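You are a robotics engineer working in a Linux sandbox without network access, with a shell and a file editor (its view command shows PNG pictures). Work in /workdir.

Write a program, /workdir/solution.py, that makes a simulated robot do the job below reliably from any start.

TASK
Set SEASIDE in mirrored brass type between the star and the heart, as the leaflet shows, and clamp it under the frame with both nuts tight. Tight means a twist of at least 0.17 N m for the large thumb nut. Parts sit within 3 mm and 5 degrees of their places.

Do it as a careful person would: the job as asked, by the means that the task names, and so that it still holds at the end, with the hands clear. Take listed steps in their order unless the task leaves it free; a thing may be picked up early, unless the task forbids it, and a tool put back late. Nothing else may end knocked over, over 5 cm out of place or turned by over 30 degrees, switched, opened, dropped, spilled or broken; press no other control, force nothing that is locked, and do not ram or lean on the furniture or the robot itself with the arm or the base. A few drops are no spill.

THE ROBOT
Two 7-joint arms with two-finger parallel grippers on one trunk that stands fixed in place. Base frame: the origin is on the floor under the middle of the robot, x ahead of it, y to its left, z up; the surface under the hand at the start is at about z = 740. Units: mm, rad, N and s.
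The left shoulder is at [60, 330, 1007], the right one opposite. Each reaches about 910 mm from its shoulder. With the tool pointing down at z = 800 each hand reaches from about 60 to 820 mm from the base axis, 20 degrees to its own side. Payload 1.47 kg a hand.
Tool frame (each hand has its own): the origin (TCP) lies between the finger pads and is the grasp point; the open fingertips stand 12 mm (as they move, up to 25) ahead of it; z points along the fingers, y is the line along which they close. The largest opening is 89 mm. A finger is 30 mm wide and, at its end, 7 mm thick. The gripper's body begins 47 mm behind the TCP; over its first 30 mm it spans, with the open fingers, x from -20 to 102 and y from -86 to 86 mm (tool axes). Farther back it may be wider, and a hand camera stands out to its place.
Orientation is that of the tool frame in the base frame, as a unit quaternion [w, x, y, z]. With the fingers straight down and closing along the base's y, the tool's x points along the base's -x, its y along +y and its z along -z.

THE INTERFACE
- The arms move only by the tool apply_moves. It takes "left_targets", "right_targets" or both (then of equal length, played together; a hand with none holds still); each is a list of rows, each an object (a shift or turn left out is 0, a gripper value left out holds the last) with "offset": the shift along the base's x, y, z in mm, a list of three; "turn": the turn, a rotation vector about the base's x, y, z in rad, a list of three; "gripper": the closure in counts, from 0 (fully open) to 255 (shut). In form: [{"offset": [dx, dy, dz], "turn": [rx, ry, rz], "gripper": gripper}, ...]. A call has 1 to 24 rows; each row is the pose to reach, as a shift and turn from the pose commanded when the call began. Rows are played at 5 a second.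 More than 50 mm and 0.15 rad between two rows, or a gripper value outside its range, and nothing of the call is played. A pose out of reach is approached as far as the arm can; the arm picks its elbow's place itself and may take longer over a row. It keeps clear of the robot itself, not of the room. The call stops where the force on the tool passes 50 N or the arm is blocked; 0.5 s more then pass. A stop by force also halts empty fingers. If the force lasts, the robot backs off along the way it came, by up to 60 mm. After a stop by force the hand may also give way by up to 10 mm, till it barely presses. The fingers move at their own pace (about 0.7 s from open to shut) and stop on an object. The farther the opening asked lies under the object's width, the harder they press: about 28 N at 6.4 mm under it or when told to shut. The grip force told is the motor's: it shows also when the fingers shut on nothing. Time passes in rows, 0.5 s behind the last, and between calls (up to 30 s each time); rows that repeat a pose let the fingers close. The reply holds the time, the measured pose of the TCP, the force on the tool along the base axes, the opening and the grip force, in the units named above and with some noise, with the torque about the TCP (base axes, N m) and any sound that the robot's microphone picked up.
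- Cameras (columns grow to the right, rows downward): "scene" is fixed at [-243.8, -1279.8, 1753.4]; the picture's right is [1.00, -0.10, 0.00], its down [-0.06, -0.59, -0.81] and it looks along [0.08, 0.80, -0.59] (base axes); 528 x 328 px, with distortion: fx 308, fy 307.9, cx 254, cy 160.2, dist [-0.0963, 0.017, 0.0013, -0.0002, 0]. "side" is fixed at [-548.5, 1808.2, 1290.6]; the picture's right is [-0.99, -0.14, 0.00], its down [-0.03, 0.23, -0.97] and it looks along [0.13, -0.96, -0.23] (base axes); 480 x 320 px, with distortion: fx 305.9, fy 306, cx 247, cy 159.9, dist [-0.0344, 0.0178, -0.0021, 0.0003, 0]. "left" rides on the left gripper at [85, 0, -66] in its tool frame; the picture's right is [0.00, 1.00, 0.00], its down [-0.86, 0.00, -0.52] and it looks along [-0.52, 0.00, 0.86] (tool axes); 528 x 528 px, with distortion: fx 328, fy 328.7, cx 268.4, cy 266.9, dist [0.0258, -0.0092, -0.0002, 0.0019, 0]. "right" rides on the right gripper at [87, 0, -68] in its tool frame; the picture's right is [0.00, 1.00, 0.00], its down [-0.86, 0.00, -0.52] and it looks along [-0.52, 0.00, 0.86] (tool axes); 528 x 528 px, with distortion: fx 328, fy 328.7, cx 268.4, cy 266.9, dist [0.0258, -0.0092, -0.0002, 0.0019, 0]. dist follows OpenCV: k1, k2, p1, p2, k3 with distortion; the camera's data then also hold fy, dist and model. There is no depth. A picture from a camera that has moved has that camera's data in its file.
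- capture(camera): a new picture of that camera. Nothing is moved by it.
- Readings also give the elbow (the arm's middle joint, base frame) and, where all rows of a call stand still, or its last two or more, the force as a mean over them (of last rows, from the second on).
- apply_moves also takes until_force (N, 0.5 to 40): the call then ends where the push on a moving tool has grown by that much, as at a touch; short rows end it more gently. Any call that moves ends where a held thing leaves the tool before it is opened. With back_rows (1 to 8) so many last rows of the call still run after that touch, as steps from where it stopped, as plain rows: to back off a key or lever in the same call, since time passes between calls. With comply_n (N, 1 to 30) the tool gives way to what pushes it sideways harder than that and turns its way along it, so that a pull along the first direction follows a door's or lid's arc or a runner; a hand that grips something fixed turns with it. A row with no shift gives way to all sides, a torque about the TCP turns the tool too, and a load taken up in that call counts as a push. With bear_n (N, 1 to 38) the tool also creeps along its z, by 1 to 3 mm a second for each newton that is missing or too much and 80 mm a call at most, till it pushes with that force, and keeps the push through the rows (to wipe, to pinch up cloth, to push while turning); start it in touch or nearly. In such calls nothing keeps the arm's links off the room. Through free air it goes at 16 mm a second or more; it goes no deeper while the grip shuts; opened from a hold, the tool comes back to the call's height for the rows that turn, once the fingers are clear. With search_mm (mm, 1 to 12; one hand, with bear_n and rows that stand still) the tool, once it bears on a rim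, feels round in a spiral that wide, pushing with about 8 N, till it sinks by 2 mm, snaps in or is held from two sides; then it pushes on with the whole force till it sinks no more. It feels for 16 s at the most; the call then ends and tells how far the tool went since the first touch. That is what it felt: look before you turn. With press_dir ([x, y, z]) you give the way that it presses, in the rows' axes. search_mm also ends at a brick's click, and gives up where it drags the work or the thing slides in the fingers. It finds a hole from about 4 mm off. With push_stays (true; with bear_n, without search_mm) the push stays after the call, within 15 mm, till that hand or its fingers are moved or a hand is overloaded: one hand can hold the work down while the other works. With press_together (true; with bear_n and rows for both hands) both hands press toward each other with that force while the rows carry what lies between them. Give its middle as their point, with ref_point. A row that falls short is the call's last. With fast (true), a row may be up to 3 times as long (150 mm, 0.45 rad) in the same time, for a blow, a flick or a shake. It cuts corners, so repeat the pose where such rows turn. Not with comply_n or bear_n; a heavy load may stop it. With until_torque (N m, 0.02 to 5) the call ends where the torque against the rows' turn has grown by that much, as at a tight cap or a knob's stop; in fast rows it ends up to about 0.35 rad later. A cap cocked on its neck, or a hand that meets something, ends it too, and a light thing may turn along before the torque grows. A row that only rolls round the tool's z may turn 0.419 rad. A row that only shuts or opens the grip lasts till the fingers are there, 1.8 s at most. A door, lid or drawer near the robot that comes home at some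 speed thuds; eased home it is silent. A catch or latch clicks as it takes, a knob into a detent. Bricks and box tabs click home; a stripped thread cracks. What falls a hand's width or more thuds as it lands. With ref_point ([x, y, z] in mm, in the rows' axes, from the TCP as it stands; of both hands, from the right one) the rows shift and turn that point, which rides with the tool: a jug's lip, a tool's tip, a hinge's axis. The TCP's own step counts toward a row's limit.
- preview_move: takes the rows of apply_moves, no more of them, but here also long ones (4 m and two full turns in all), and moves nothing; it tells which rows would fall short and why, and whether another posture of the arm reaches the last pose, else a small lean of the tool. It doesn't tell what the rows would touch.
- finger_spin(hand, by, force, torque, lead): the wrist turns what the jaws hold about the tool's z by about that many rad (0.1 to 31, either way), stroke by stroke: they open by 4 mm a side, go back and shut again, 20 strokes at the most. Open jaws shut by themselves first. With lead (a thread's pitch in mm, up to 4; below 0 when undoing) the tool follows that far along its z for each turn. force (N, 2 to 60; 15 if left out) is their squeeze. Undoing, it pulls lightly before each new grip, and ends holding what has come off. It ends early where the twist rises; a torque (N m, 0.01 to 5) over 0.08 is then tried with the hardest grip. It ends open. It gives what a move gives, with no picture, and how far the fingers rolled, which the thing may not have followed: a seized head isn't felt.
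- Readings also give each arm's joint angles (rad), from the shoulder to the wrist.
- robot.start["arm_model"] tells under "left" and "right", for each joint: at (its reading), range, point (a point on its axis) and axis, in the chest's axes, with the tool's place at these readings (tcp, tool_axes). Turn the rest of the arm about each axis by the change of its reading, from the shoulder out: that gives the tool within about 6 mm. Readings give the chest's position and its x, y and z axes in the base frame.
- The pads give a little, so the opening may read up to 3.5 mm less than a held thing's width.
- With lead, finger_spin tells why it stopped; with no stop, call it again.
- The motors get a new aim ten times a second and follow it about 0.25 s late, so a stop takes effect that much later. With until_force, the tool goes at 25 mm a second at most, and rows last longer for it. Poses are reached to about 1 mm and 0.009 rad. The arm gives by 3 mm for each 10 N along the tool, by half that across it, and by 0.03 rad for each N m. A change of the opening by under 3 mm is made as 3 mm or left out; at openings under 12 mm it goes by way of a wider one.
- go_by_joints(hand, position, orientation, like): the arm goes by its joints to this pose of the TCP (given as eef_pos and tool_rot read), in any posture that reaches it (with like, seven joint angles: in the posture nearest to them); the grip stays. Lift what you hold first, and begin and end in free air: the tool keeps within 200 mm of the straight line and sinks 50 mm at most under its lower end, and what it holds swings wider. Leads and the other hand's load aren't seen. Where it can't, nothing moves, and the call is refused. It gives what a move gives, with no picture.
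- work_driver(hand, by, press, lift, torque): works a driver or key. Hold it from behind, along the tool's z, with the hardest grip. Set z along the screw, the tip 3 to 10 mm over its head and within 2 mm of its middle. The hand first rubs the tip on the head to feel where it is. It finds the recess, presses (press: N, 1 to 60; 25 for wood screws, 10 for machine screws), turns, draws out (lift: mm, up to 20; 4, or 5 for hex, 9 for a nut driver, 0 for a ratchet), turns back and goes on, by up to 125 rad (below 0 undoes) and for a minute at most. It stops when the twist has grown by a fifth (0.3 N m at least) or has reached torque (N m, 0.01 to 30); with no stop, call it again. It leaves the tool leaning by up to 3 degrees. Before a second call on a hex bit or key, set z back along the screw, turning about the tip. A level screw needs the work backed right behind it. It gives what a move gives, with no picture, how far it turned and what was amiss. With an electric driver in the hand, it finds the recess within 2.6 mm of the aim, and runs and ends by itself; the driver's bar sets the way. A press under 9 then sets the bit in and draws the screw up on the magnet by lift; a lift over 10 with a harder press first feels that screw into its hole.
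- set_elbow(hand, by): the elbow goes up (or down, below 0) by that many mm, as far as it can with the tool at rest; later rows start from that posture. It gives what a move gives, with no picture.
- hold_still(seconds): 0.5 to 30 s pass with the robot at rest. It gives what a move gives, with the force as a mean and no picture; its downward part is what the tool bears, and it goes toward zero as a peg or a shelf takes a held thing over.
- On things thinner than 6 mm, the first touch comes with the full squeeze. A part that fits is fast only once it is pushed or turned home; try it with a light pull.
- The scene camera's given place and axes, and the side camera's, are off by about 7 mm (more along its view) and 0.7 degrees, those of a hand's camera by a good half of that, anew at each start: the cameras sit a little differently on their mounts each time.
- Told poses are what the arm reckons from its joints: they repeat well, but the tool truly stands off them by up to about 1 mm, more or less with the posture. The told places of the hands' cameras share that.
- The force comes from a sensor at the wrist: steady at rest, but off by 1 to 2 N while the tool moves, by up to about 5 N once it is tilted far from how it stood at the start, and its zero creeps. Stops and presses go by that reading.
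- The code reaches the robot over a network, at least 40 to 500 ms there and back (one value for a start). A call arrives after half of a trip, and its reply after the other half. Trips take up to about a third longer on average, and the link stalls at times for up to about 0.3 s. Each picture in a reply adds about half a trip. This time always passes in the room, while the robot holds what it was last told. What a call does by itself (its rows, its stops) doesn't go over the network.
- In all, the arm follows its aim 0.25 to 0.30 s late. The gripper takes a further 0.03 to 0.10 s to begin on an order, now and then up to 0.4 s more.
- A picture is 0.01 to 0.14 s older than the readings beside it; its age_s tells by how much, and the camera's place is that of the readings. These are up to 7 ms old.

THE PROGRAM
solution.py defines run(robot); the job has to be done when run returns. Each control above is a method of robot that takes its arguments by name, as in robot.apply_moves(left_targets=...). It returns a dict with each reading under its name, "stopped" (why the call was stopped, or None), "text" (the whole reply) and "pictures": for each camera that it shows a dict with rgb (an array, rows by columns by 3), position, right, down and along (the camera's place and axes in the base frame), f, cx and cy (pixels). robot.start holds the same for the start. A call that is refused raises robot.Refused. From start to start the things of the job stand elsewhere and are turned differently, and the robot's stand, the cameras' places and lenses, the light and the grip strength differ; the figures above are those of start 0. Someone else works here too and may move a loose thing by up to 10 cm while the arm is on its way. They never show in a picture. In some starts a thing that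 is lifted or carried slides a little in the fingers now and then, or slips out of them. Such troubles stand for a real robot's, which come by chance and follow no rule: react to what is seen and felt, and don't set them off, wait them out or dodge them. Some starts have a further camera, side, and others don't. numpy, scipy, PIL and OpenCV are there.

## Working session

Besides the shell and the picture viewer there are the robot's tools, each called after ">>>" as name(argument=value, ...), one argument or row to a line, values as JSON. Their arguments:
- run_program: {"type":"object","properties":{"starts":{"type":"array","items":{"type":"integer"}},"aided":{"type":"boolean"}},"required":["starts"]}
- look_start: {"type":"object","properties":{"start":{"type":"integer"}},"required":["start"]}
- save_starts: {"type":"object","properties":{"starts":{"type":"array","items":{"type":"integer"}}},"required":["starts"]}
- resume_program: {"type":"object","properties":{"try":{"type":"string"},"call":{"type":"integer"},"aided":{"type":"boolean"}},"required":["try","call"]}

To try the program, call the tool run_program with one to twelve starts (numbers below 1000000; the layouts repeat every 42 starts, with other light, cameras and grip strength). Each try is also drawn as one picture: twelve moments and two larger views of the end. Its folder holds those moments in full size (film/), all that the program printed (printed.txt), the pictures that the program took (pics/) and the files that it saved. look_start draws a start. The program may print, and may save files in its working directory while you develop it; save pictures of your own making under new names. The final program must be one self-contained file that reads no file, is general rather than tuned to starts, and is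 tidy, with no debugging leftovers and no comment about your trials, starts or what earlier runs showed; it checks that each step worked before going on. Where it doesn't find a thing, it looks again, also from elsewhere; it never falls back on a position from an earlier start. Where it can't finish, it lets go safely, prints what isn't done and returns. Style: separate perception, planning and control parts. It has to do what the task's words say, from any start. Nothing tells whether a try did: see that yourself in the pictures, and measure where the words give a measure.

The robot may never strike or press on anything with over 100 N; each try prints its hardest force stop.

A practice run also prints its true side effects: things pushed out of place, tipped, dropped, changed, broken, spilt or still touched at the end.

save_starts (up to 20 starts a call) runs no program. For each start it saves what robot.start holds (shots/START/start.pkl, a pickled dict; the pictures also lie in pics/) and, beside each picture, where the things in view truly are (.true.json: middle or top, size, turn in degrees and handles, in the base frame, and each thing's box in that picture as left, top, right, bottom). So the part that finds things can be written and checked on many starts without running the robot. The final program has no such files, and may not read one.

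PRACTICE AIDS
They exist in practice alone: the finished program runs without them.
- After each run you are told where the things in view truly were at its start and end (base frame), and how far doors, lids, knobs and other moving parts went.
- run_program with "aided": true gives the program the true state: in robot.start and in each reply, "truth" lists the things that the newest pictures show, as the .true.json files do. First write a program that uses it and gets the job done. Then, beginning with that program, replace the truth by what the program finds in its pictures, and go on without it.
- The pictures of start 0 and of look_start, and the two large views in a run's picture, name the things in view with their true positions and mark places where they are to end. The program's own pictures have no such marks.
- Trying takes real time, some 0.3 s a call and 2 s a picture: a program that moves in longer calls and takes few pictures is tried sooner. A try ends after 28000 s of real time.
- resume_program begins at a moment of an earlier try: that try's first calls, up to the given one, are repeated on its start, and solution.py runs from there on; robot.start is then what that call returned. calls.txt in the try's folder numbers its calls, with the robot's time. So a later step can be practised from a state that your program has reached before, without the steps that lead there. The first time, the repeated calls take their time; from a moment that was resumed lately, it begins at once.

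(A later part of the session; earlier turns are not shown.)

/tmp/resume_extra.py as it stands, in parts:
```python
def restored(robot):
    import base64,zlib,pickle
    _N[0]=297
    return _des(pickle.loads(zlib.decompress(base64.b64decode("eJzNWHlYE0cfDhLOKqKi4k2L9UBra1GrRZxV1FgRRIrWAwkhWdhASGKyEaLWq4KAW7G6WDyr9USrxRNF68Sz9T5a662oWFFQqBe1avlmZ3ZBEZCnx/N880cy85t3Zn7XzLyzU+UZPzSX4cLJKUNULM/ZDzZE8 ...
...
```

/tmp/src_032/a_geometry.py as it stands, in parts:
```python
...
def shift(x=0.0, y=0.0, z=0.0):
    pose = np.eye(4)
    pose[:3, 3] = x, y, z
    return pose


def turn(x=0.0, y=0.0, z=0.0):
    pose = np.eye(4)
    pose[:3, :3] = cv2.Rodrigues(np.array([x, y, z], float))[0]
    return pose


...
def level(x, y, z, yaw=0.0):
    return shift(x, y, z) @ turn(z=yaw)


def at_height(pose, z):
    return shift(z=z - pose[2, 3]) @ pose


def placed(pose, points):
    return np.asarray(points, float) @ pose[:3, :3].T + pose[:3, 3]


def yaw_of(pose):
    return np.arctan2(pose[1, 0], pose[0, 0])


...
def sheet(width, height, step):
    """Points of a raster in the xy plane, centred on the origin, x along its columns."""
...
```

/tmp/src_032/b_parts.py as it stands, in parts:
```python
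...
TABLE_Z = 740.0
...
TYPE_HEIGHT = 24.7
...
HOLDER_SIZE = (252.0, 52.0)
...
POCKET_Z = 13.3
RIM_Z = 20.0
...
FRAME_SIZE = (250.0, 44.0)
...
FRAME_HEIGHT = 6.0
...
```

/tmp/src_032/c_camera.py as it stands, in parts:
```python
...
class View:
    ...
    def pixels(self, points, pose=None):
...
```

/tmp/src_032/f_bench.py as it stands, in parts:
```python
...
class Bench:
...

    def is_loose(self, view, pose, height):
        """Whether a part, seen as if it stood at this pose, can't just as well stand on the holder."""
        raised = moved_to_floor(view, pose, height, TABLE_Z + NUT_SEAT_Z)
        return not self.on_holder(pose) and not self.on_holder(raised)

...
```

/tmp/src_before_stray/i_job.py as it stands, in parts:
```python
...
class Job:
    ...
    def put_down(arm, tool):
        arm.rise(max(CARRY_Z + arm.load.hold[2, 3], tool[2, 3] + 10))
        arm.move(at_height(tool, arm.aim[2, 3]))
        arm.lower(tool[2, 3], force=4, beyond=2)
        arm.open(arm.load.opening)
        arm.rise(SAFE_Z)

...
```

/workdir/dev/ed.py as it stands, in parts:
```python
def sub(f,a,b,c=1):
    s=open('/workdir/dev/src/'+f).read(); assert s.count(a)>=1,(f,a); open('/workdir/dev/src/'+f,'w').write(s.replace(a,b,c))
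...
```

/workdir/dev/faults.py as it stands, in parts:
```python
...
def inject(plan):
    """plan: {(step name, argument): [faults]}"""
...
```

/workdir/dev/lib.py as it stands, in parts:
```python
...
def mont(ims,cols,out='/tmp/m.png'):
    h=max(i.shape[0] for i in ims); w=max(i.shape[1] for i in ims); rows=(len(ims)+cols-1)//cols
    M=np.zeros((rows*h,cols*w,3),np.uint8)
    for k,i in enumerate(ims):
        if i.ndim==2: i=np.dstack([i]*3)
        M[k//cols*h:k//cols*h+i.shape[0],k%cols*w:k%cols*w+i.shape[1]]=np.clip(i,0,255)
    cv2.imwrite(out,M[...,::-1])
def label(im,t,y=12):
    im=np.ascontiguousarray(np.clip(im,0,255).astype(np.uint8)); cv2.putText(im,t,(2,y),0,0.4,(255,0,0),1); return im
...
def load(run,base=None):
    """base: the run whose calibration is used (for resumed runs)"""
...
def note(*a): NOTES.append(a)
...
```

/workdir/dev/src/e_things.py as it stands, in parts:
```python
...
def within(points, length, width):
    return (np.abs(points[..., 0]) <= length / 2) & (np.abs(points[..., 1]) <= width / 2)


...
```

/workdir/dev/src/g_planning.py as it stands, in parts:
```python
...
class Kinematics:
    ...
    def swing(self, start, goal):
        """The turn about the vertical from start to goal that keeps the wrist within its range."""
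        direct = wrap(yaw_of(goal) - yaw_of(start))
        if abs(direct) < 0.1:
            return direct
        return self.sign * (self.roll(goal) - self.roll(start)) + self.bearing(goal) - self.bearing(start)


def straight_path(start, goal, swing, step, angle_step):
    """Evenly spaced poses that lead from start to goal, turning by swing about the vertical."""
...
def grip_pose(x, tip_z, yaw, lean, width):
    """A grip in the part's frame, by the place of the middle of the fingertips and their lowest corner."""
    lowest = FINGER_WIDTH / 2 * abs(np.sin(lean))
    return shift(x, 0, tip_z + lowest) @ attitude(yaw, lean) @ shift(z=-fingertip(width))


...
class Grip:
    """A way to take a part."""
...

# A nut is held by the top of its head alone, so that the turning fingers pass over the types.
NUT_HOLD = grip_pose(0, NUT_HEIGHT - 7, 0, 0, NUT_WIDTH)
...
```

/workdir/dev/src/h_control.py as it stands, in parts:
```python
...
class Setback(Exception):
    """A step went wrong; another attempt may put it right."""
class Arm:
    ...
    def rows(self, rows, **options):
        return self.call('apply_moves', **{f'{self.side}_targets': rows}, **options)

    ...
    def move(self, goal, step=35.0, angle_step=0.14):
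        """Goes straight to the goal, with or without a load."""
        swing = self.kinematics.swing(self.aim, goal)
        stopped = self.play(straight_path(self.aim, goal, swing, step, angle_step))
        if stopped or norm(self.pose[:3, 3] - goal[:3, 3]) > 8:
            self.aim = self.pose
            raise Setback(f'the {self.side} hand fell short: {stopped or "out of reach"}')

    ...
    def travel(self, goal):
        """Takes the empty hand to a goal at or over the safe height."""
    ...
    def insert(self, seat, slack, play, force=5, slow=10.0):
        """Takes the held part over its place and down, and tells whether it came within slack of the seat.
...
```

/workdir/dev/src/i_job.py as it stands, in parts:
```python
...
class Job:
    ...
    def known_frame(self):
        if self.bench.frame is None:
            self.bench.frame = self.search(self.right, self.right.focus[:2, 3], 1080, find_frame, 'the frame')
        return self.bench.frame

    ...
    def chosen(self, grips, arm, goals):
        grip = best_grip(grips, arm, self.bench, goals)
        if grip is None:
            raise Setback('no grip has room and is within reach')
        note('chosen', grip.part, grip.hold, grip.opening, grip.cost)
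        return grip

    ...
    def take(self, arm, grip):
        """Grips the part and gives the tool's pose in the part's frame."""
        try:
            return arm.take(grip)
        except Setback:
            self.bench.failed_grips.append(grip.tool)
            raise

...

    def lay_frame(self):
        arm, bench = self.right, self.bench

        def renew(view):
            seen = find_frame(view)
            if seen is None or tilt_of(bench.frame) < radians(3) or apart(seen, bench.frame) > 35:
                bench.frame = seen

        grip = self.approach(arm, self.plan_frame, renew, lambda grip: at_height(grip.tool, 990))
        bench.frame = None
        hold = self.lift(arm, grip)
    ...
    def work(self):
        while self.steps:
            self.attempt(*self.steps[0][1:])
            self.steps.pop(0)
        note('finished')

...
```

View /workdir/runs/033_start36/film.png

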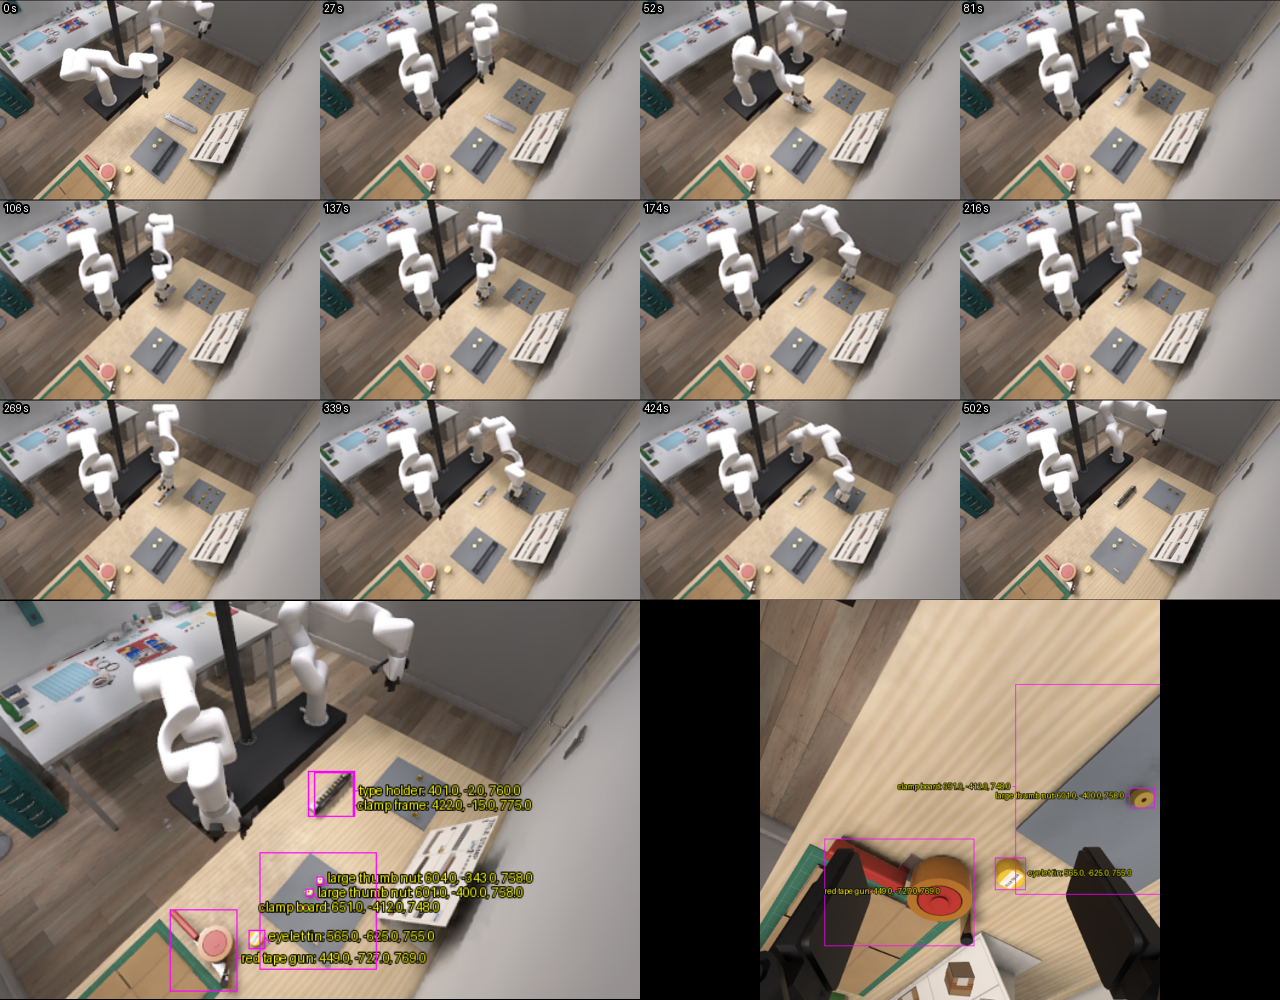

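```bash
cd /workdir/dev; for s in 36 30 44 45; do echo == $s; sed -n '/DROP/,$p' ../runs/033_start$s/trace.txt | cut -c1-190 | head -22; done
```

```text
== 36
# 281 DROP <412.9 -3.4 808.2|180.0 0.0 89.8> 0.95 0 0
. 282 apply_moves r  472.2 [418.2, -2.9, 812.8] F [5.2, -0.5, 2.6] w 6.8 25.1 row 4: the force on the tool passed its limit at 50 N (the readings are from after the stop) ['stops so far: 1, 
# 282 SETBACK lay_frame [] a part slipped out of the right hand
# 282 snapshot lay_frame
. 283 apply_moves r  474.1 [419.0, -3.2, 812.5] F [0.0, -0.5, -0.2] w 16.0 0.1  ['stops so far: 1, the hardest at 50 N']
. 284 apply_moves r  475.4 [412.7, -3.4, 853.7] F [0.0, -0.5, -0.2] w 16.0 0.0  ['stops so far: 1, the hardest at 50 N']
. 285 go_by_joints r  477.8 [279.9, -3.5, 1079.8] F [0.2, -0.4, -0.4] w 16.0 0.0  ['stops so far: 1, the hardest at 50 N']
. 286 apply_moves r  479.3 [279.8, -3.2, 1079.9] F [0.4, -0.5, -0.1] w 88.7 0.1  ['stops so far: 1, the hardest at 50 N']
T 288 clamp frame(422.0, -15.0, 775.0) y-90.0 t90
# 288 frame <423.0 -13.2 765.6|0.0 0.0 89.9> 0.59 0.76 0.75 1 True
. 289 go_by_joints r  482.2 [289.8, 0.3, 1079.7] F [-0.1, -0.4, -0.3] w 88.7 0.0  ['stops so far: 1, the hardest at 50 N']
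# 291 frame <425.1 -12.1 760.6|0.0 0.0 89.7> 0.59 0.76 0.76 1 True
. 292 go_by_joints r  485.5 [289.6, -130.4, 1079.7] F [0.2, -0.2, -0.2] w 88.7 0.1  ['stops so far: 1, the hardest at 50 N']
# 294 frame <427.0 -16.2 758.2|0.0 0.0 89.9> 0.58 0.75 0.77 1 True
. 295 go_by_joints r  489.2 [410.2, -0.4, 1080.3] F [-0.1, -0.5, -0.3] w 88.7 0.1  ['stops so far: 1, the hardest at 50 N']
# 297 frame <422.0 -21.7 739.9|0.0 0.0 89.7> 0.69 0.56 0.66 0 True
. 298 go_by_joints r  493.2 [291.2, 128.6, 1079.9] F [0.1, -0.5, -0.3] w 88.7 0.1  ['stops so far: 1, the hardest at 50 N']
# 300 frame <425.8 -17.5 759.8|0.0 0.0 89.7> 0.56 0.78 0.80 1 True
. 301 go_by_joints r  497.6 [409.8, -129.4, 1079.8] F [0.3, -0.3, -0.4] w 88.7 0.0  ['stops so far: 1, the hardest at 50 N']
# 303 frame <417.2 -16.3 754.1|0.0 0.0 89.7> 0.67 0.77 0.76 2 True
# 303 SETBACK lay_frame [] no grip has room and is within reach
# 303 snapshot lay_frame
== 30
# 271 DROP <440.7 -43.7 812.8|180.0 0.0 93.5> 0.83 0 0
. 272 apply_moves r  453.9 [404.0, 3.9, 813.2] F [-0.1, -0.1, -0.1] w 0.0 16.7  
# 272 SETBACK lay_frame [] a part slipped out of the right hand
# 272 snapshot lay_frame
. 273 apply_moves r  455.0 [404.1, 3.8, 813.2] F [-0.1, -0.2, -0.1] w 10.0 0.0  
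. 274 apply_moves r  456.3 [403.7, 3.7, 856.7] F [-0.3, -0.1, -0.4] w 10.0 0.2  
. 275 go_by_joints r  458.6 [279.8, 3.9, 1080.2] F [-0.4, 0.4, -0.2] w 10.0 0.0  
. 276 apply_moves r  460.1 [280.1, 3.9, 1080.0] F [0.0, 0.0, -0.3] w 88.0 0.0  
T 278 clamp frame(442.0, -55.0, 750.0) y91.0 t20
# 278 frame <435.9 -56.1 747.7|0.0 0.0 90.5> 0.59 0.60 0.74 2 True
. 279 go_by_joints r  462.9 [290.1, 0.1, 1080.1] F [-0.4, -0.1, -0.3] w 88.0 0.0  
# 281 frame <435.6 -56.2 747.7|0.0 0.0 90.6> 0.60 0.60 0.59 2 True
# 281 SETBACK lay_frame [] no grip has room and is within reach
# 281 snapshot lay_frame
# 281 SETBACK lay_frame [] no grip has room and is within reach
# 281 snapshot lay_frame
# 281 SETBACK lay_frame [] no grip has room and is within reach
# 281 snapshot lay_frame
# 281 SETBACK lay_frame [] no grip has room and is within reach
# 281 snapshot lay_frame
# 281 SETBACK lay_frame [] no grip has room and is within reach
# 281 snapshot lay_frame
== 44
# 357 DROP <441.2 -46.1 807.7|180.0 0.0 89.6> 0.83 0 0
. 358 apply_moves r  655.6 [406.6, 2.7, 807.9] F [0.1, -0.4, 0.1] w 0.0 20.5  
# 358 SETBACK lay_frame [] a part slipped out of the right hand
# 358 snapshot lay_frame
. 359 apply_moves r  656.8 [406.7, 2.6, 808.0] F [0.1, -0.5, 0.2] w 10.0 0.1  
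. 360 apply_moves r  658.2 [406.7, 3.0, 856.8] F [0.2, -0.2, 0.1] w 10.0 0.1  
. 361 go_by_joints r  660.6 [279.7, 3.1, 1080.1] F [0.5, -0.3, -0.1] w 10.0 0.1  
. 362 apply_moves r  662.3 [279.7, 3.1, 1080.3] F [0.5, -0.3, -0.1] w 88.3 0.0  
T 364 clamp frame(447.0, -62.0, 750.0) y-91.0 t19
# 364 frame <439.9 -61.5 747.7|0.0 0.0 88.9> 0.64 0.56 0.98 2 True
# 364 SETBACK lay_frame [] no grip has room and is within reach
# 364 snapshot lay_frame
# 364 SETBACK lay_frame [] no grip has room and is within reach
# 364 snapshot lay_frame
# 364 SETBACK lay_frame [] no grip has room and is within reach
# 364 snapshot lay_frame
# 364 SETBACK lay_frame [] no grip has room and is within reach
# 364 snapshot lay_frame
# 364 SETBACK lay_frame [] no grip has room and is within reach
# 364 snapshot lay_frame
# 364 SETBACK lay_frame [] no grip has room and is within reach
# 364 snapshot lay_frame
== 45
# 204 DROP <433.4 -30.8 807.6|180.0 0.0 89.6> 0.89 0 0
. 205 apply_moves r  316.2 [394.5, 14.9, 807.6] F [0.2, 0.4, 0.0] w 0.0 20.8  
# 205 SETBACK lay_frame [] a part slipped out of the right hand
# 205 snapshot lay_frame
. 206 apply_moves r  317.2 [394.5, 14.9, 807.6] F [0.4, 0.4, 0.0] w 10.0 0.1  
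. 207 apply_moves r  318.4 [394.6, 15.3, 857.1] F [0.0, 0.2, 0.2] w 10.0 0.0  
. 208 go_by_joints r  320.6 [279.5, 14.8, 1079.8] F [-0.3, 0.1, -0.5] w 10.0 0.1  
. 209 apply_moves r  322.0 [279.5, 15.0, 1079.8] F [-0.4, 0.2, -0.4] w 88.8 0.1  
T 211 star type(400.0, -93.0, 766.0) y-91.0 t0; letter s type(401.0, -71.0, 766.0) y-91.0 t0; clamp frame(438.0, -47.0, 753.0) y-91.0 t29
# 211 frame <427.0 -48.4 747.3|0.0 0.0 89.4> 0.66 0.73 0.76 1 True
. 212 go_by_joints r  324.5 [290.0, -0.0, 1079.8] F [-0.2, 0.0, 0.0] w 88.8 0.0  
# 214 frame <425.7 -48.7 749.6|0.0 0.0 89.6> 0.69 0.77 0.77 2 True
# 214 SETBACK lay_frame [] no grip has room and is within reach
# 214 snapshot lay_frame
# 214 SETBACK lay_frame [] no grip has room and is within reach
# 214 snapshot lay_frame
# 214 SETBACK lay_frame [] no grip has room and is within reach
# 214 snapshot lay_frame
# 214 SETBACK lay_frame [] no grip has room and is within reach
# 214 snapshot lay_frame
# 214 SETBACK lay_frame [] no grip has room and is within reach
# 214 snapshot lay_frame
```

```bash
cd /workdir/dev; cat > /tmp/b.py <<'E'
from lib import *
ims=[]
for s,ns in ((36,(288,297)),(30,(278,281)),(44,(364,)),(45,(211,214))):
    V=load(f'033_start{s}')
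    for n in ns:
        v=V[n]; c=v.pixels(np.array([420,-30,760.])).astype(int); x0=max(0,c[0]-150); y0=max(0,c[1]-70)
        ims.append(label(cv2.resize(v.rgb[y0:y0+140,x0:x0+300],None,fx=2,fy=2,interpolation=cv2.INTER_CUBIC),f'{s} {n}'))
    print([t for t in V[n].truth if 'frame' in t['name']])
mont(ims,2)
E
./py /tmp/b.py
```

```text
[{'name': 'clamp frame', 'centre': [422.0, -15.0, 775.0], 'size': [250.0, 44.0, 6.0], 'yaw': -90.0, 'tilt': 90, 'foot_top_z': [753.0, 797.0]}]
[{'name': 'clamp frame', 'centre': [442.0, -55.0, 750.0], 'size': [250.0, 44.0, 6.0], 'yaw': 91.0, 'tilt': 20, 'foot_top_z': [740.0, 761.0]}]
[{'name': 'clamp frame', 'centre': [447.0, -62.0, 750.0], 'size': [250.0, 44.0, 6.0], 'yaw': -91.0, 'tilt': 19, 'foot_top_z': [740.0, 760.0]}]
[{'name': 'clamp frame', 'centre': [438.0, -47.0, 753.0], 'size': [250.0, 44.0, 6.0], 'yaw': -91.0, 'tilt': 29, 'foot_top_z': [740.0, 767.0]}]
```

View /tmp/m.png

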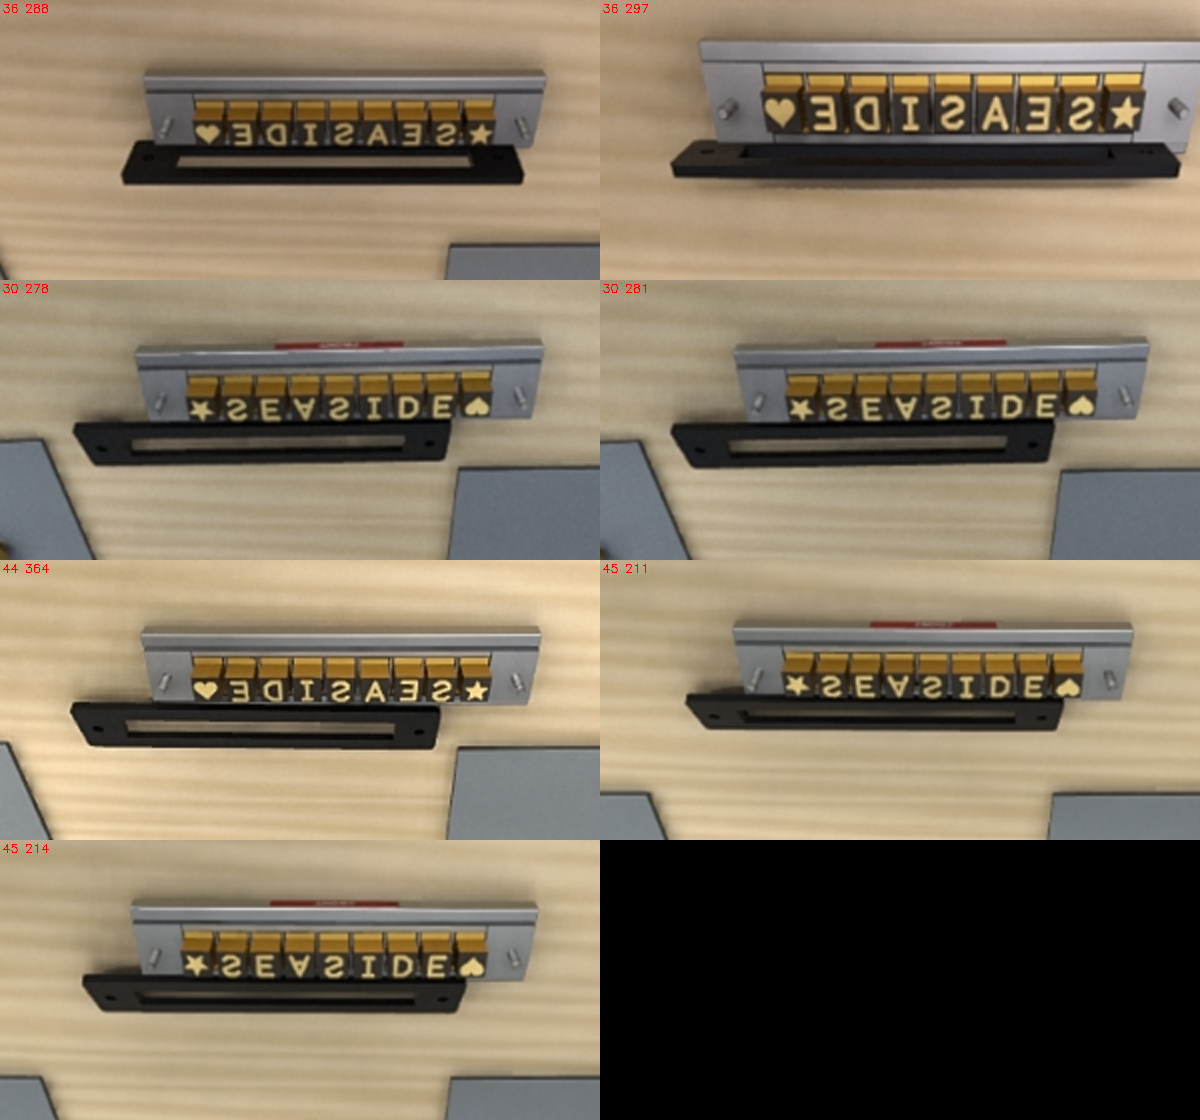

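```bash
cd /workdir/dev; cat > /tmp/e.py <<'E'
import sys; sys.path.insert(0,'/workdir/dev')
from ed import *
sub('g_planning.py','''# A nut is held by the top''','''def clearing_grips(frame):
    """Grips on a frame that lies on or against the holder in any way: across its middle, or on an end that juts out."""
    places = [(0, FRAME_SIZE[1]), *((end * x, FRAME_HEIGHT) for end in (-1, 1) for x in (110, 120, 130))]
    return [Grip(level(*frame[:2, 3], TABLE_Z + z, yaw_of(frame) + flip), grip_pose(x, 2, 0, 0, width), width, 74,
                 0.15 * abs(x) + 0.6 * z, excess=FRAME_SIZE[1] + 3 - width)
            for z in (0, POCKET_Z, RIM_Z, POCKET_Z + TYPE_HEIGHT) for flip in (0, pi) for x, width in places]


def places_beside(holder, frame):
    """Where to let go of a frame that is taken off the holder; it leans there, so that it falls flat."""
    x, y, _ = placed(inv(holder), frame[:3, 3])
    side = np.sign(y if abs(y) > 12 else holder[0, 1])
    return [holder @ shift(x, side * 80, 12) @ turn(x=-side * radians(15)) @ turn(z=flip) for flip in (0, pi)]


# A nut is held by the top''')
sub('f_bench.py','''    def is_loose(self''','''    def by_holder(self, frame):
        """Whether the frame lies so near to the holder that it may rest on it."""
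        corners = placed(inv(self.holder) @ frame, sheet(*FRAME_SIZE, 11))
        return within(corners, *np.add(HOLDER_SIZE, 16)).any()

    def is_loose(self''')
sub('i_job.py','''    def lay_frame(self):
        arm, bench = self.right, self.bench
''','''    def clear_frame(self):
        """Takes a frame that has fallen on the holder to the bare table."""
        arm, bench = self.right, self.bench
        frame, bench.frame = bench.frame, None
        grip = self.chosen(clearing_grips(frame), arm, places_beside(bench.holder, frame))
        arm.travel(grip.hover)
        arm.put_down(grip.goal @ self.take(arm, grip))

    def lay_frame(self):
        arm, bench = self.right, self.bench
        if bench.by_holder(self.known_frame()):
            self.clear_frame()
''')
E
python3 /tmp/e.py
cat >> faults.py <<'E'
def drop_gently(job,arm,grip,hold,share,side=0.0):
    start=arm.aim; goal=at_height(grip.goal@hold,start[2,3])
    path=straight_path(start,goal,arm.kinematics.swing(start,goal),2,0.01)
    at=shift(side,0,0)@path[min(int(share*len(path)),len(path)-1)]
    arm.move(at); note('DROP',at,share)
    arm.rows([{'offset':[0,0,z],'gripper':g} for z,g in ((0,60),(0,60),(0,60),(0,60),(15,60),(35,60),(50,255),(50,255),(50,255))])
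    raise Setback('dropped')
E
grep -n "snapshot lay_frame" ../runs/033_start*/trace.txt | awk -F: '!s[$1]++'
cat > /tmp/fr.sh <<'E'
#!/bin/bash
# fr.sh RUN CALL share side
cd /workdir/dev
cat faults.py > /tmp/fx.py
cat >> /tmp/fx.py <<F
drop_part=drop_gently
def dev_run(robot):
    inject({('lay_frame',):[$3]})
    job=restored(robot); job.steps=job.steps[:1]; job.work()
F
./resume.sh $1 $2 /tmp/fx.py
E
chmod +x /tmp/fr.sh
```

```text
../runs/033_start30/trace.txt:298:# 259 snapshot lay_frame
../runs/033_start36/trace.txt:323:# 269 snapshot lay_frame
../runs/033_start44/trace.txt:378:# 345 snapshot lay_frame
../runs/033_start45/trace.txt:226:# 192 snapshot lay_frame
```

```bash
cd /workdir/dev; cat >> faults.py <<'E'
def drop_at(job,arm,grip,hold,dx,dy):
    at=shift(dx,dy,0)@at_height(grip.goal@hold,arm.aim[2,3])
    arm.move(at); note('DROP',at,dx,dy)
    arm.rows([{'offset':[0,0,z],'gripper':g} for z,g in ((0,60),(0,60),(0,60),(0,60),(15,60),(35,60),(50,255),(50,255),(50,255))])
    raise Setback('dropped')
E
sed -i 's/drop_part=drop_gently/drop_part=drop_at; ATTEMPTS=25/' /tmp/fr.sh
/tmp/fr.sh 033_start45 192 "(40,-50),(28,-35),(20,-25),(14,-18),(8,-10),(3,-4),(0,0)"
```

```text
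/workdir/runs/033_start45
2050 ../solution.py
```

>>> resume_program(
  try="033_start45",
  call=192,
  aided=true,
)

```text
start 45: the program ran to its end; ended at 1144 s after 494 calls; force stops 1, the hardest at 50 N; side effects: none; picture: runs/034_start45/film.png
truly, at the start (base frame, mm): type holder middle [613.0, -85.0, 760.0], turned -60.0 degrees; star type middle [662.0, 118.0, 760.0], turned -90.0 degrees; letter s type middle [734.0, 178.0, 760.0], turned 90.0 degrees; letter e type middle [594.0, 288.0, 760.0], turned 135.0 degrees; letter a type middle [590.0, 118.0, 760.0], turned -90.0 degrees; letter s type middle [675.0, 241.0, 760.0], turned -26.0 degrees; letter i type middle [590.0, 238.0, 760.0], turned -96.0 degrees; letter d type middle [749.0, 228.0, 760.0], turned 7.0 degrees; letter e type middle [662.0, 178.0, 760.0], turned -180.0 degrees; heart type middle [607.0, 185.0, 760.0], turned -152.0 degrees; clamp frame middle [711.0, -376.0, 759.0], turned -91.0 degrees; large thumb nut middle [612.0, -305.0, 758.0], turned -91.0 degrees; large thumb nut middle [593.0, -351.0, 758.0], turned -2.0 degrees; clamp board middle [656.0, -375.0, 748.0], turned -91.0 degrees; type board middle [660.0, 220.0, 744.0], turned -90.0 degrees; letter t type middle [662.0, 298.0, 760.0], turned 85.0 degrees
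truly, at the end (base frame, mm): type holder middle [395.0, -8.0, 760.0], turned -94.0 degrees; star type middle [389.0, -92.0, 766.0], turned -94.0 degrees; letter s type middle [395.0, -7.0, 766.0], turned 86.0 degrees; letter e type middle [392.0, -50.0, 766.0], turned -94.0 degrees; letter a type middle [393.0, -28.0, 766.0], turned -94.0 degrees; letter s type middle [390.0, -70.0, 766.0], turned -95.0 degrees; letter i type middle [396.0, 13.0, 766.0], turned -94.0 degrees; letter d type middle [397.0, 34.0, 766.0], turned -94.0 degrees; letter e type middle [399.0, 55.0, 766.0], turned -94.0 degrees; heart type middle [400.0, 76.0, 766.0], turned -94.0 degrees; clamp frame middle [438.0, -17.0, 750.0], turned -94.0 degrees; large thumb nut middle [612.0, -305.0, 758.0], turned -91.0 degrees; large thumb nut middle [593.0, -351.0, 758.0], turned -2.0 degrees; clamp board middle [656.0, -375.0, 748.0], turned -91.0 degrees; letter f type middle [734.0, 118.0, 760.0], turned -90.0 degrees; letter t type middle [662.0, 298.0, 760.0], turned 85.0 degrees
the {self.side} hand missed its grip')
<run_path>.Setback: the right hand missed its grip
```

```bash
cd /workdir/dev; grep -E "^(#|T)" ../runs/034_start45/trace.txt | grep -vE "snapshot|# [0-9]+ (row|off|held)" | sed -E 's/(star|heart|letter .) type\([^)]*\) y[-0-9.]+ t0;? ?//g' | cut -c1-170 | head -120
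```

```text
# 193 plan <709.3 -375.9 754.6|0.0 0.0 -90.6> <-15.0 0.0 17.9|180.0 0.0 180.0> 74 2.69
T 197 clamp frame(711.0, -376.0, 759.0) y-91.0 t0; large thumb nut(612.0, -305.0, 758.0) y-91.0 t0; large thumb nut(593.0, -351.0, 758.0) y-2.0 t0; clamp board(656.0, -37
# 197 frame <710.2 -374.4 754.7|0.0 0.0 89.5> 0.98 0.60 0.65 2 True
# 197 plan <710.2 -374.4 754.7|0.0 0.0 -90.5> <-15.0 0.0 17.9|180.0 0.0 180.0> 74 0.09
# 203 DROP <441.2 -42.7 808.1|180.0 0.0 89.6> 40 -50
# 204 SETBACK lay_frame [] a part slipped out of the right hand
T 208 clamp frame(445.0, -57.0, 750.0) y-91.0 t20; 
# 208 frame <435.6 -57.7 746.1|0.0 0.0 89.5> 0.62 0.58 0.66 2 True
# 211 frame <435.8 -58.1 745.7|0.0 0.0 89.4> 0.61 0.62 0.60 2 True
# 211 chosen <435.8 -58.1 740.0|0.0 0.0 89.4> <-110.0 0.0 26.1|180.0 0.0 180.0> 74 20.07
# 217 SETBACK lay_frame [] a part slipped out of the right hand
T 223 clamp frame(446.0, -56.0, 750.0) y-91.0 t19
# 223 frame <436.8 -55.6 745.5|0.0 0.0 89.5> 0.62 0.59 0.59 2 True
# 223 chosen <436.8 -55.6 740.0|0.0 0.0 89.5> <-110.0 0.0 26.1|180.0 0.0 180.0> 74 20.07
# 229 SETBACK lay_frame [] a part slipped out of the right hand
T 235 clamp frame(452.0, -53.0, 743.0) y-90.0 t0
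# 235 frame <451.6 -53.8 738.2|0.0 0.0 88.5> 0.68 0.51 0.91 2 True
# 238 frame <452.3 -53.5 737.6|0.0 0.0 88.3> 0.68 0.51 0.93 2 True
# 241 frame <453.0 -53.2 737.7|0.0 0.0 88.3> 0.70 0.56 0.89 2 True
# 241 chosen <453.0 -53.2 740.0|0.0 0.0 88.3> <-110.0 0.0 26.1|180.0 0.0 180.0> 74 20.09
T 255 clamp frame(480.0, -54.0, 743.0) y-90.0 t0
# 255 frame <478.6 -54.6 737.9|0.0 0.0 90.0> 0.92 1.00 1.00 2 True
# 255 plan <478.6 -54.6 737.9|0.0 0.0 90.0> <-15.0 0.0 17.9|180.0 0.0 180.0> 74 3.85
T 259 type board(660.0, 220.0, 744.0) y-90.0 t0
# 259 frame <480.7 -54.4 738.4|0.0 0.0 90.0> 0.87 0.98 0.98 2 True
# 259 plan <480.7 -54.4 738.4|0.0 0.0 90.0> <-15.0 0.0 17.9|180.0 0.0 180.0> 74 0.12
# 265 DROP <429.0 -56.2 815.1|-180.0 0.0 -90.4> 28 -35
# 266 SETBACK lay_frame [] a part slipped out of the right hand
T 270 clamp frame(435.0, -42.0, 754.0) y-91.0 t31
# 270 frame <426.8 -44.7 746.2|0.0 0.0 89.1> 0.71 0.57 0.78 2 True
# 270 chosen <426.8 -44.7 740.0|0.0 0.0 89.1> <-120.0 0.0 26.1|180.0 0.0 180.0> 74 21.58
T 284 clamp frame(495.0, -40.0, 747.0) y-93.0 t178
# 284 frame <491.5 -41.1 744.9|0.0 0.0 86.2> 0.94 0.99 0.99 2 True
# 284 plan <491.5 -41.1 744.9|0.0 0.0 86.2> <-15.0 0.0 17.9|180.0 0.0 180.0> 74 3.63
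# 288 frame <495.7 -41.7 744.8|0.0 0.0 87.2> 0.91 0.99 0.99 2 True
# 288 plan <495.7 -41.7 744.8|0.0 0.0 87.2> <-15.0 0.0 17.9|180.0 0.0 180.0> 74 0.33
# 294 DROP <421.0 -47.5 808.9|-180.0 0.0 -90.4> 20 -25
# 295 SETBACK lay_frame [] a part slipped out of the right hand
T 299 clamp frame(430.0, -32.0, 756.0) y-91.0 t143
# 299 frame <415.1 -34.0 751.7|0.0 0.0 89.4> 0.71 0.79 0.81 2 True
# 299 chosen <415.1 -34.0 740.0|0.0 0.0 89.4> <-130.0 0.0 26.1|180.0 0.0 180.0> 74 23.07
# 305 SETBACK lay_frame [] a part slipped out of the right hand
T 311 type holder(400.0, -8.0, 760.0) y-91.0 t0; clamp frame(493.0, -48.0, 754.0) y-131.0 t173
# 311 frame <490.9 -53.3 743.6|0.0 0.0 50.9> 0.87 0.86 0.86 1 True
# 314 frame <492.8 -52.6 741.7|0.0 0.0 51.1> 0.86 0.86 0.86 1 True
# 317 frame <492.0 -51.9 741.4|0.0 0.0 49.8> 0.84 0.86 0.87 1 True
# 320 frame <491.4 -51.5 743.1|0.0 0.0 49.7> 0.87 0.88 0.99 1 True
# 323 frame <486.6 -55.2 748.5|0.0 0.0 48.7> 0.87 0.87 1.00 1 True
# 326 frame <501.1 -52.9 735.7|0.0 0.0 52.2> 0.86 0.94 0.96 2 True
# 326 chosen <501.1 -52.9 740.0|0.0 0.0 52.2> <-0.0 0.0 24.9|180.0 0.0 180.0> 74 4.23
T 340 clamp frame(481.0, -54.0, 743.0) y-90.0 t180
# 340 frame <479.2 -55.0 738.0|0.0 0.0 90.2> 0.92 1.00 1.00 2 True
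# 340 plan <479.2 -55.0 738.0|0.0 0.0 -89.8> <-15.0 0.0 17.9|180.0 0.0 180.0> 74 3.59
# 344 frame <480.4 -53.3 738.4|0.0 0.0 90.0> 0.89 1.00 1.00 2 True
# 344 plan <480.4 -53.3 738.4|0.0 0.0 -90.0> <-15.0 0.0 17.9|180.0 0.0 180.0> 74 0.12
# 350 DROP <415.2 -9.3 815.1|180.0 0.0 89.6> 14 -18
# 351 SETBACK lay_frame [] a part slipped out of the right hand
T 355 clamp frame(429.0, -25.0, 755.0) y-91.0 t144
# 355 frame <412.9 -26.6 753.8|0.0 0.0 88.8> 0.71 0.78 0.79 2 True
# 355 chosen <412.9 -26.6 740.0|0.0 0.0 88.8> <-130.0 0.0 26.1|180.0 0.0 180.0> 74 23.08
T 369 type holder(394.0, -8.0, 760.0) y-94.0 t0; clamp frame(493.0, -25.0, 747.0) y-93.0 t8
# 369 frame <490.9 -25.5 743.1|0.0 0.0 86.5> 0.95 0.96 1.00 2 True
# 369 plan <490.9 -25.5 743.1|0.0 0.0 86.5> <-15.0 0.0 17.9|180.0 0.0 180.0> 74 3.62
# 373 frame <493.9 -26.7 742.5|0.0 0.0 86.7> 0.92 0.77 0.73 2 True
# 373 plan <493.9 -26.7 742.5|0.0 0.0 86.7> <-15.0 0.0 17.9|180.0 0.0 180.0> 74 0.27
# 379 DROP <409.0 -31.9 811.0|-180.0 0.0 -90.4> 8 -10
# 380 SETBACK lay_frame [] a part slipped out of the right hand
T 384 clamp frame(425.0, -18.0, 755.0) y-94.0 t35
# 384 frame <406.9 -17.6 756.0|0.0 0.0 86.2> 0.70 0.76 0.76 2 True
# 384 chosen <406.9 -17.6 760.0|0.0 0.0 86.2> <-0.0 0.0 24.9|180.0 0.0 180.0> 74 15.63
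# 389 SETBACK lay_frame [] the right hand missed its grip
T 395 clamp frame(423.0, -18.0, 756.0) y-94.0 t37
# 395 frame <406.4 -17.8 755.3|0.0 0.0 86.3> 0.71 0.79 0.78 2 True
# 395 chosen <406.4 -17.8 760.0|0.0 0.0 -93.7> <-0.0 0.0 24.9|180.0 0.0 180.0> 74 15.76
# 400 SETBACK lay_frame [] the right hand missed its grip
T 406 type holder(395.0, -8.0, 760.0) y-94.0 t0; clamp frame(423.0, -18.0, 756.0) y-94.0 t38
# 406 frame <407.3 -17.4 753.9|0.0 0.0 86.2> 0.72 0.75 0.77 2 True
# 406 chosen <407.3 -17.4 760.0|0.0 0.0 86.2> <-130.0 0.0 26.1|180.0 0.0 180.0> 74 35.13
# 412 SETBACK lay_frame [] a part slipped out of the right hand
T 418 clamp frame(430.0, -17.0, 754.0) y-94.0 t30
# 418 frame <418.9 -16.1 749.7|0.0 0.0 86.2> 0.69 0.78 0.77 2 True
# 418 chosen <418.9 -16.1 778.0|0.0 0.0 86.2> <-0.0 0.0 24.9|180.0 0.0 180.0> 74 26.43
# 423 SETBACK lay_frame [] the right hand missed its grip
# 429 frame <419.0 -17.2 749.0|0.0 0.0 86.2> 0.69 0.78 0.81 1 True
# 432 frame <417.7 -16.9 751.1|0.0 0.0 86.1> 0.70 0.79 0.80 2 True
# 432 chosen <417.7 -16.9 778.0|0.0 0.0 -93.9> <-0.0 0.0 24.9|180.0 0.0 180.0> 74 26.57
# 437 SETBACK lay_frame [] the right hand missed its grip
T 443 clamp frame(430.0, -17.0, 753.0) y-94.0 t30
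# 443 frame <418.5 -17.4 749.3|0.0 0.0 86.3> 0.69 0.77 0.79 2 True
# 443 chosen <418.5 -17.4 760.0|0.0 0.0 86.3> <-130.0 0.0 26.1|180.0 0.0 180.0> 74 35.13
# 448 SETBACK lay_frame [] the right hand missed its grip
T 454 clamp frame(438.0, -17.0, 750.0) y-94.0 t20
# 454 frame <428.5 -15.9 746.8|0.0 0.0 86.2> 0.58 0.59 0.58 2 True
# 457 frame <429.2 -16.5 746.6|0.0 0.0 86.2> 0.60 0.53 0.61 2 True
# 463 frame <436.1 -16.9 744.1|22.2 -0.7 86.3> 0.61 0.51 0.99 2 True
# 463 chosen <436.1 -16.9 778.0|0.0 0.0 86.3> <-0.0 0.0 24.9|180.0 0.0 180.0> 74 26.43
# 468 SETBACK lay_frame [] the right hand missed its grip
# 474 frame <429.1 -17.2 746.0|0.0 0.0 86.2> 0.58 0.61 0.67 2 True
# 477 frame <428.9 -17.2 746.6|0.0 0.0 86.2> 0.59 0.55 0.62 2 True
# 480 frame <429.3 -16.5 746.8|0.0 0.0 86.2> 0.60 0.53 0.57 2 True
# 483 frame <435.7 -17.0 745.7|22.3 0.8 85.8> 0.64 0.49 0.96 2 True
# 483 chosen <435.7 -17.0 778.0|0.0 0.0 -94.2> <-0.0 0.0 24.9|180.0 0.0 180.0> 74 26.12
# 488 SETBACK lay_frame [] the right hand missed its grip
# 494 frame <429.0 -17.2 746.0|0.0 0.0 86.2> 0.58 0.61 0.68 2 True
# 497 frame <428.9 -17.5 746.4|0.0 0.0 86.2> 0.59 0.54 0.59 2 True
# 500 frame <429.0 -16.8 746.5|0.0 0.0 86.3> 0.60 0.53 0.60 2 True
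# 503 frame <435.5 -17.3 745.6|22.3 0.8 85.9> 0.63 0.50 0.96 2 True
# 503 chosen <435.5 -17.3 760.0|0.0 0.0 85.9> <-130.0 0.0 26.1|180.0 0.0 180.0> 74 35.14
# 508 SETBACK lay_frame [] the right hand missed its grip
# 514 frame <428.4 -16.6 746.4|0.0 0.0 86.3> 0.58 0.59 0.59 2 True
# 517 frame <429.4 -17.0 746.1|0.0 0.0 86.3> 0.60 0.53 0.59 2 True
# 520 frame <425.0 -19.0 752.8|0.0 0.0 86.2> 0.50 0.56 0.65 1 False
# 523 frame <436.0 -17.3 743.8|22.2 -0.6 86.4> 0.61 0.52 0.98 2 True
# 523 chosen <436.0 -17.3 760.0|0.0 0.0 -93.6> <130.0 0.0 26.1|180.0 0.0 180.0> 74 34.49
# 528 SETBACK lay_frame [] the right hand missed its grip
# 534 frame <428.4 -16.0 747.0|0.0 0.0 86.2> 0.59 0.59 0.62 2 True
# 537 frame <429.1 -16.2 746.5|0.0 0.0 86.2> 0.60 0.53 0.78 2 True
# 543 frame <435.9 -16.9 744.1|22.2 -0.6 86.3> 0.61 0.53 0.99 2 True
# 543 chosen <435.9 -16.9 778.0|0.0 0.0 86.3> <-0.0 0.0 24.9|180.0 0.0 180.0> 74 46.43
# 548 SETBACK lay_frame [] the right hand missed its grip
```

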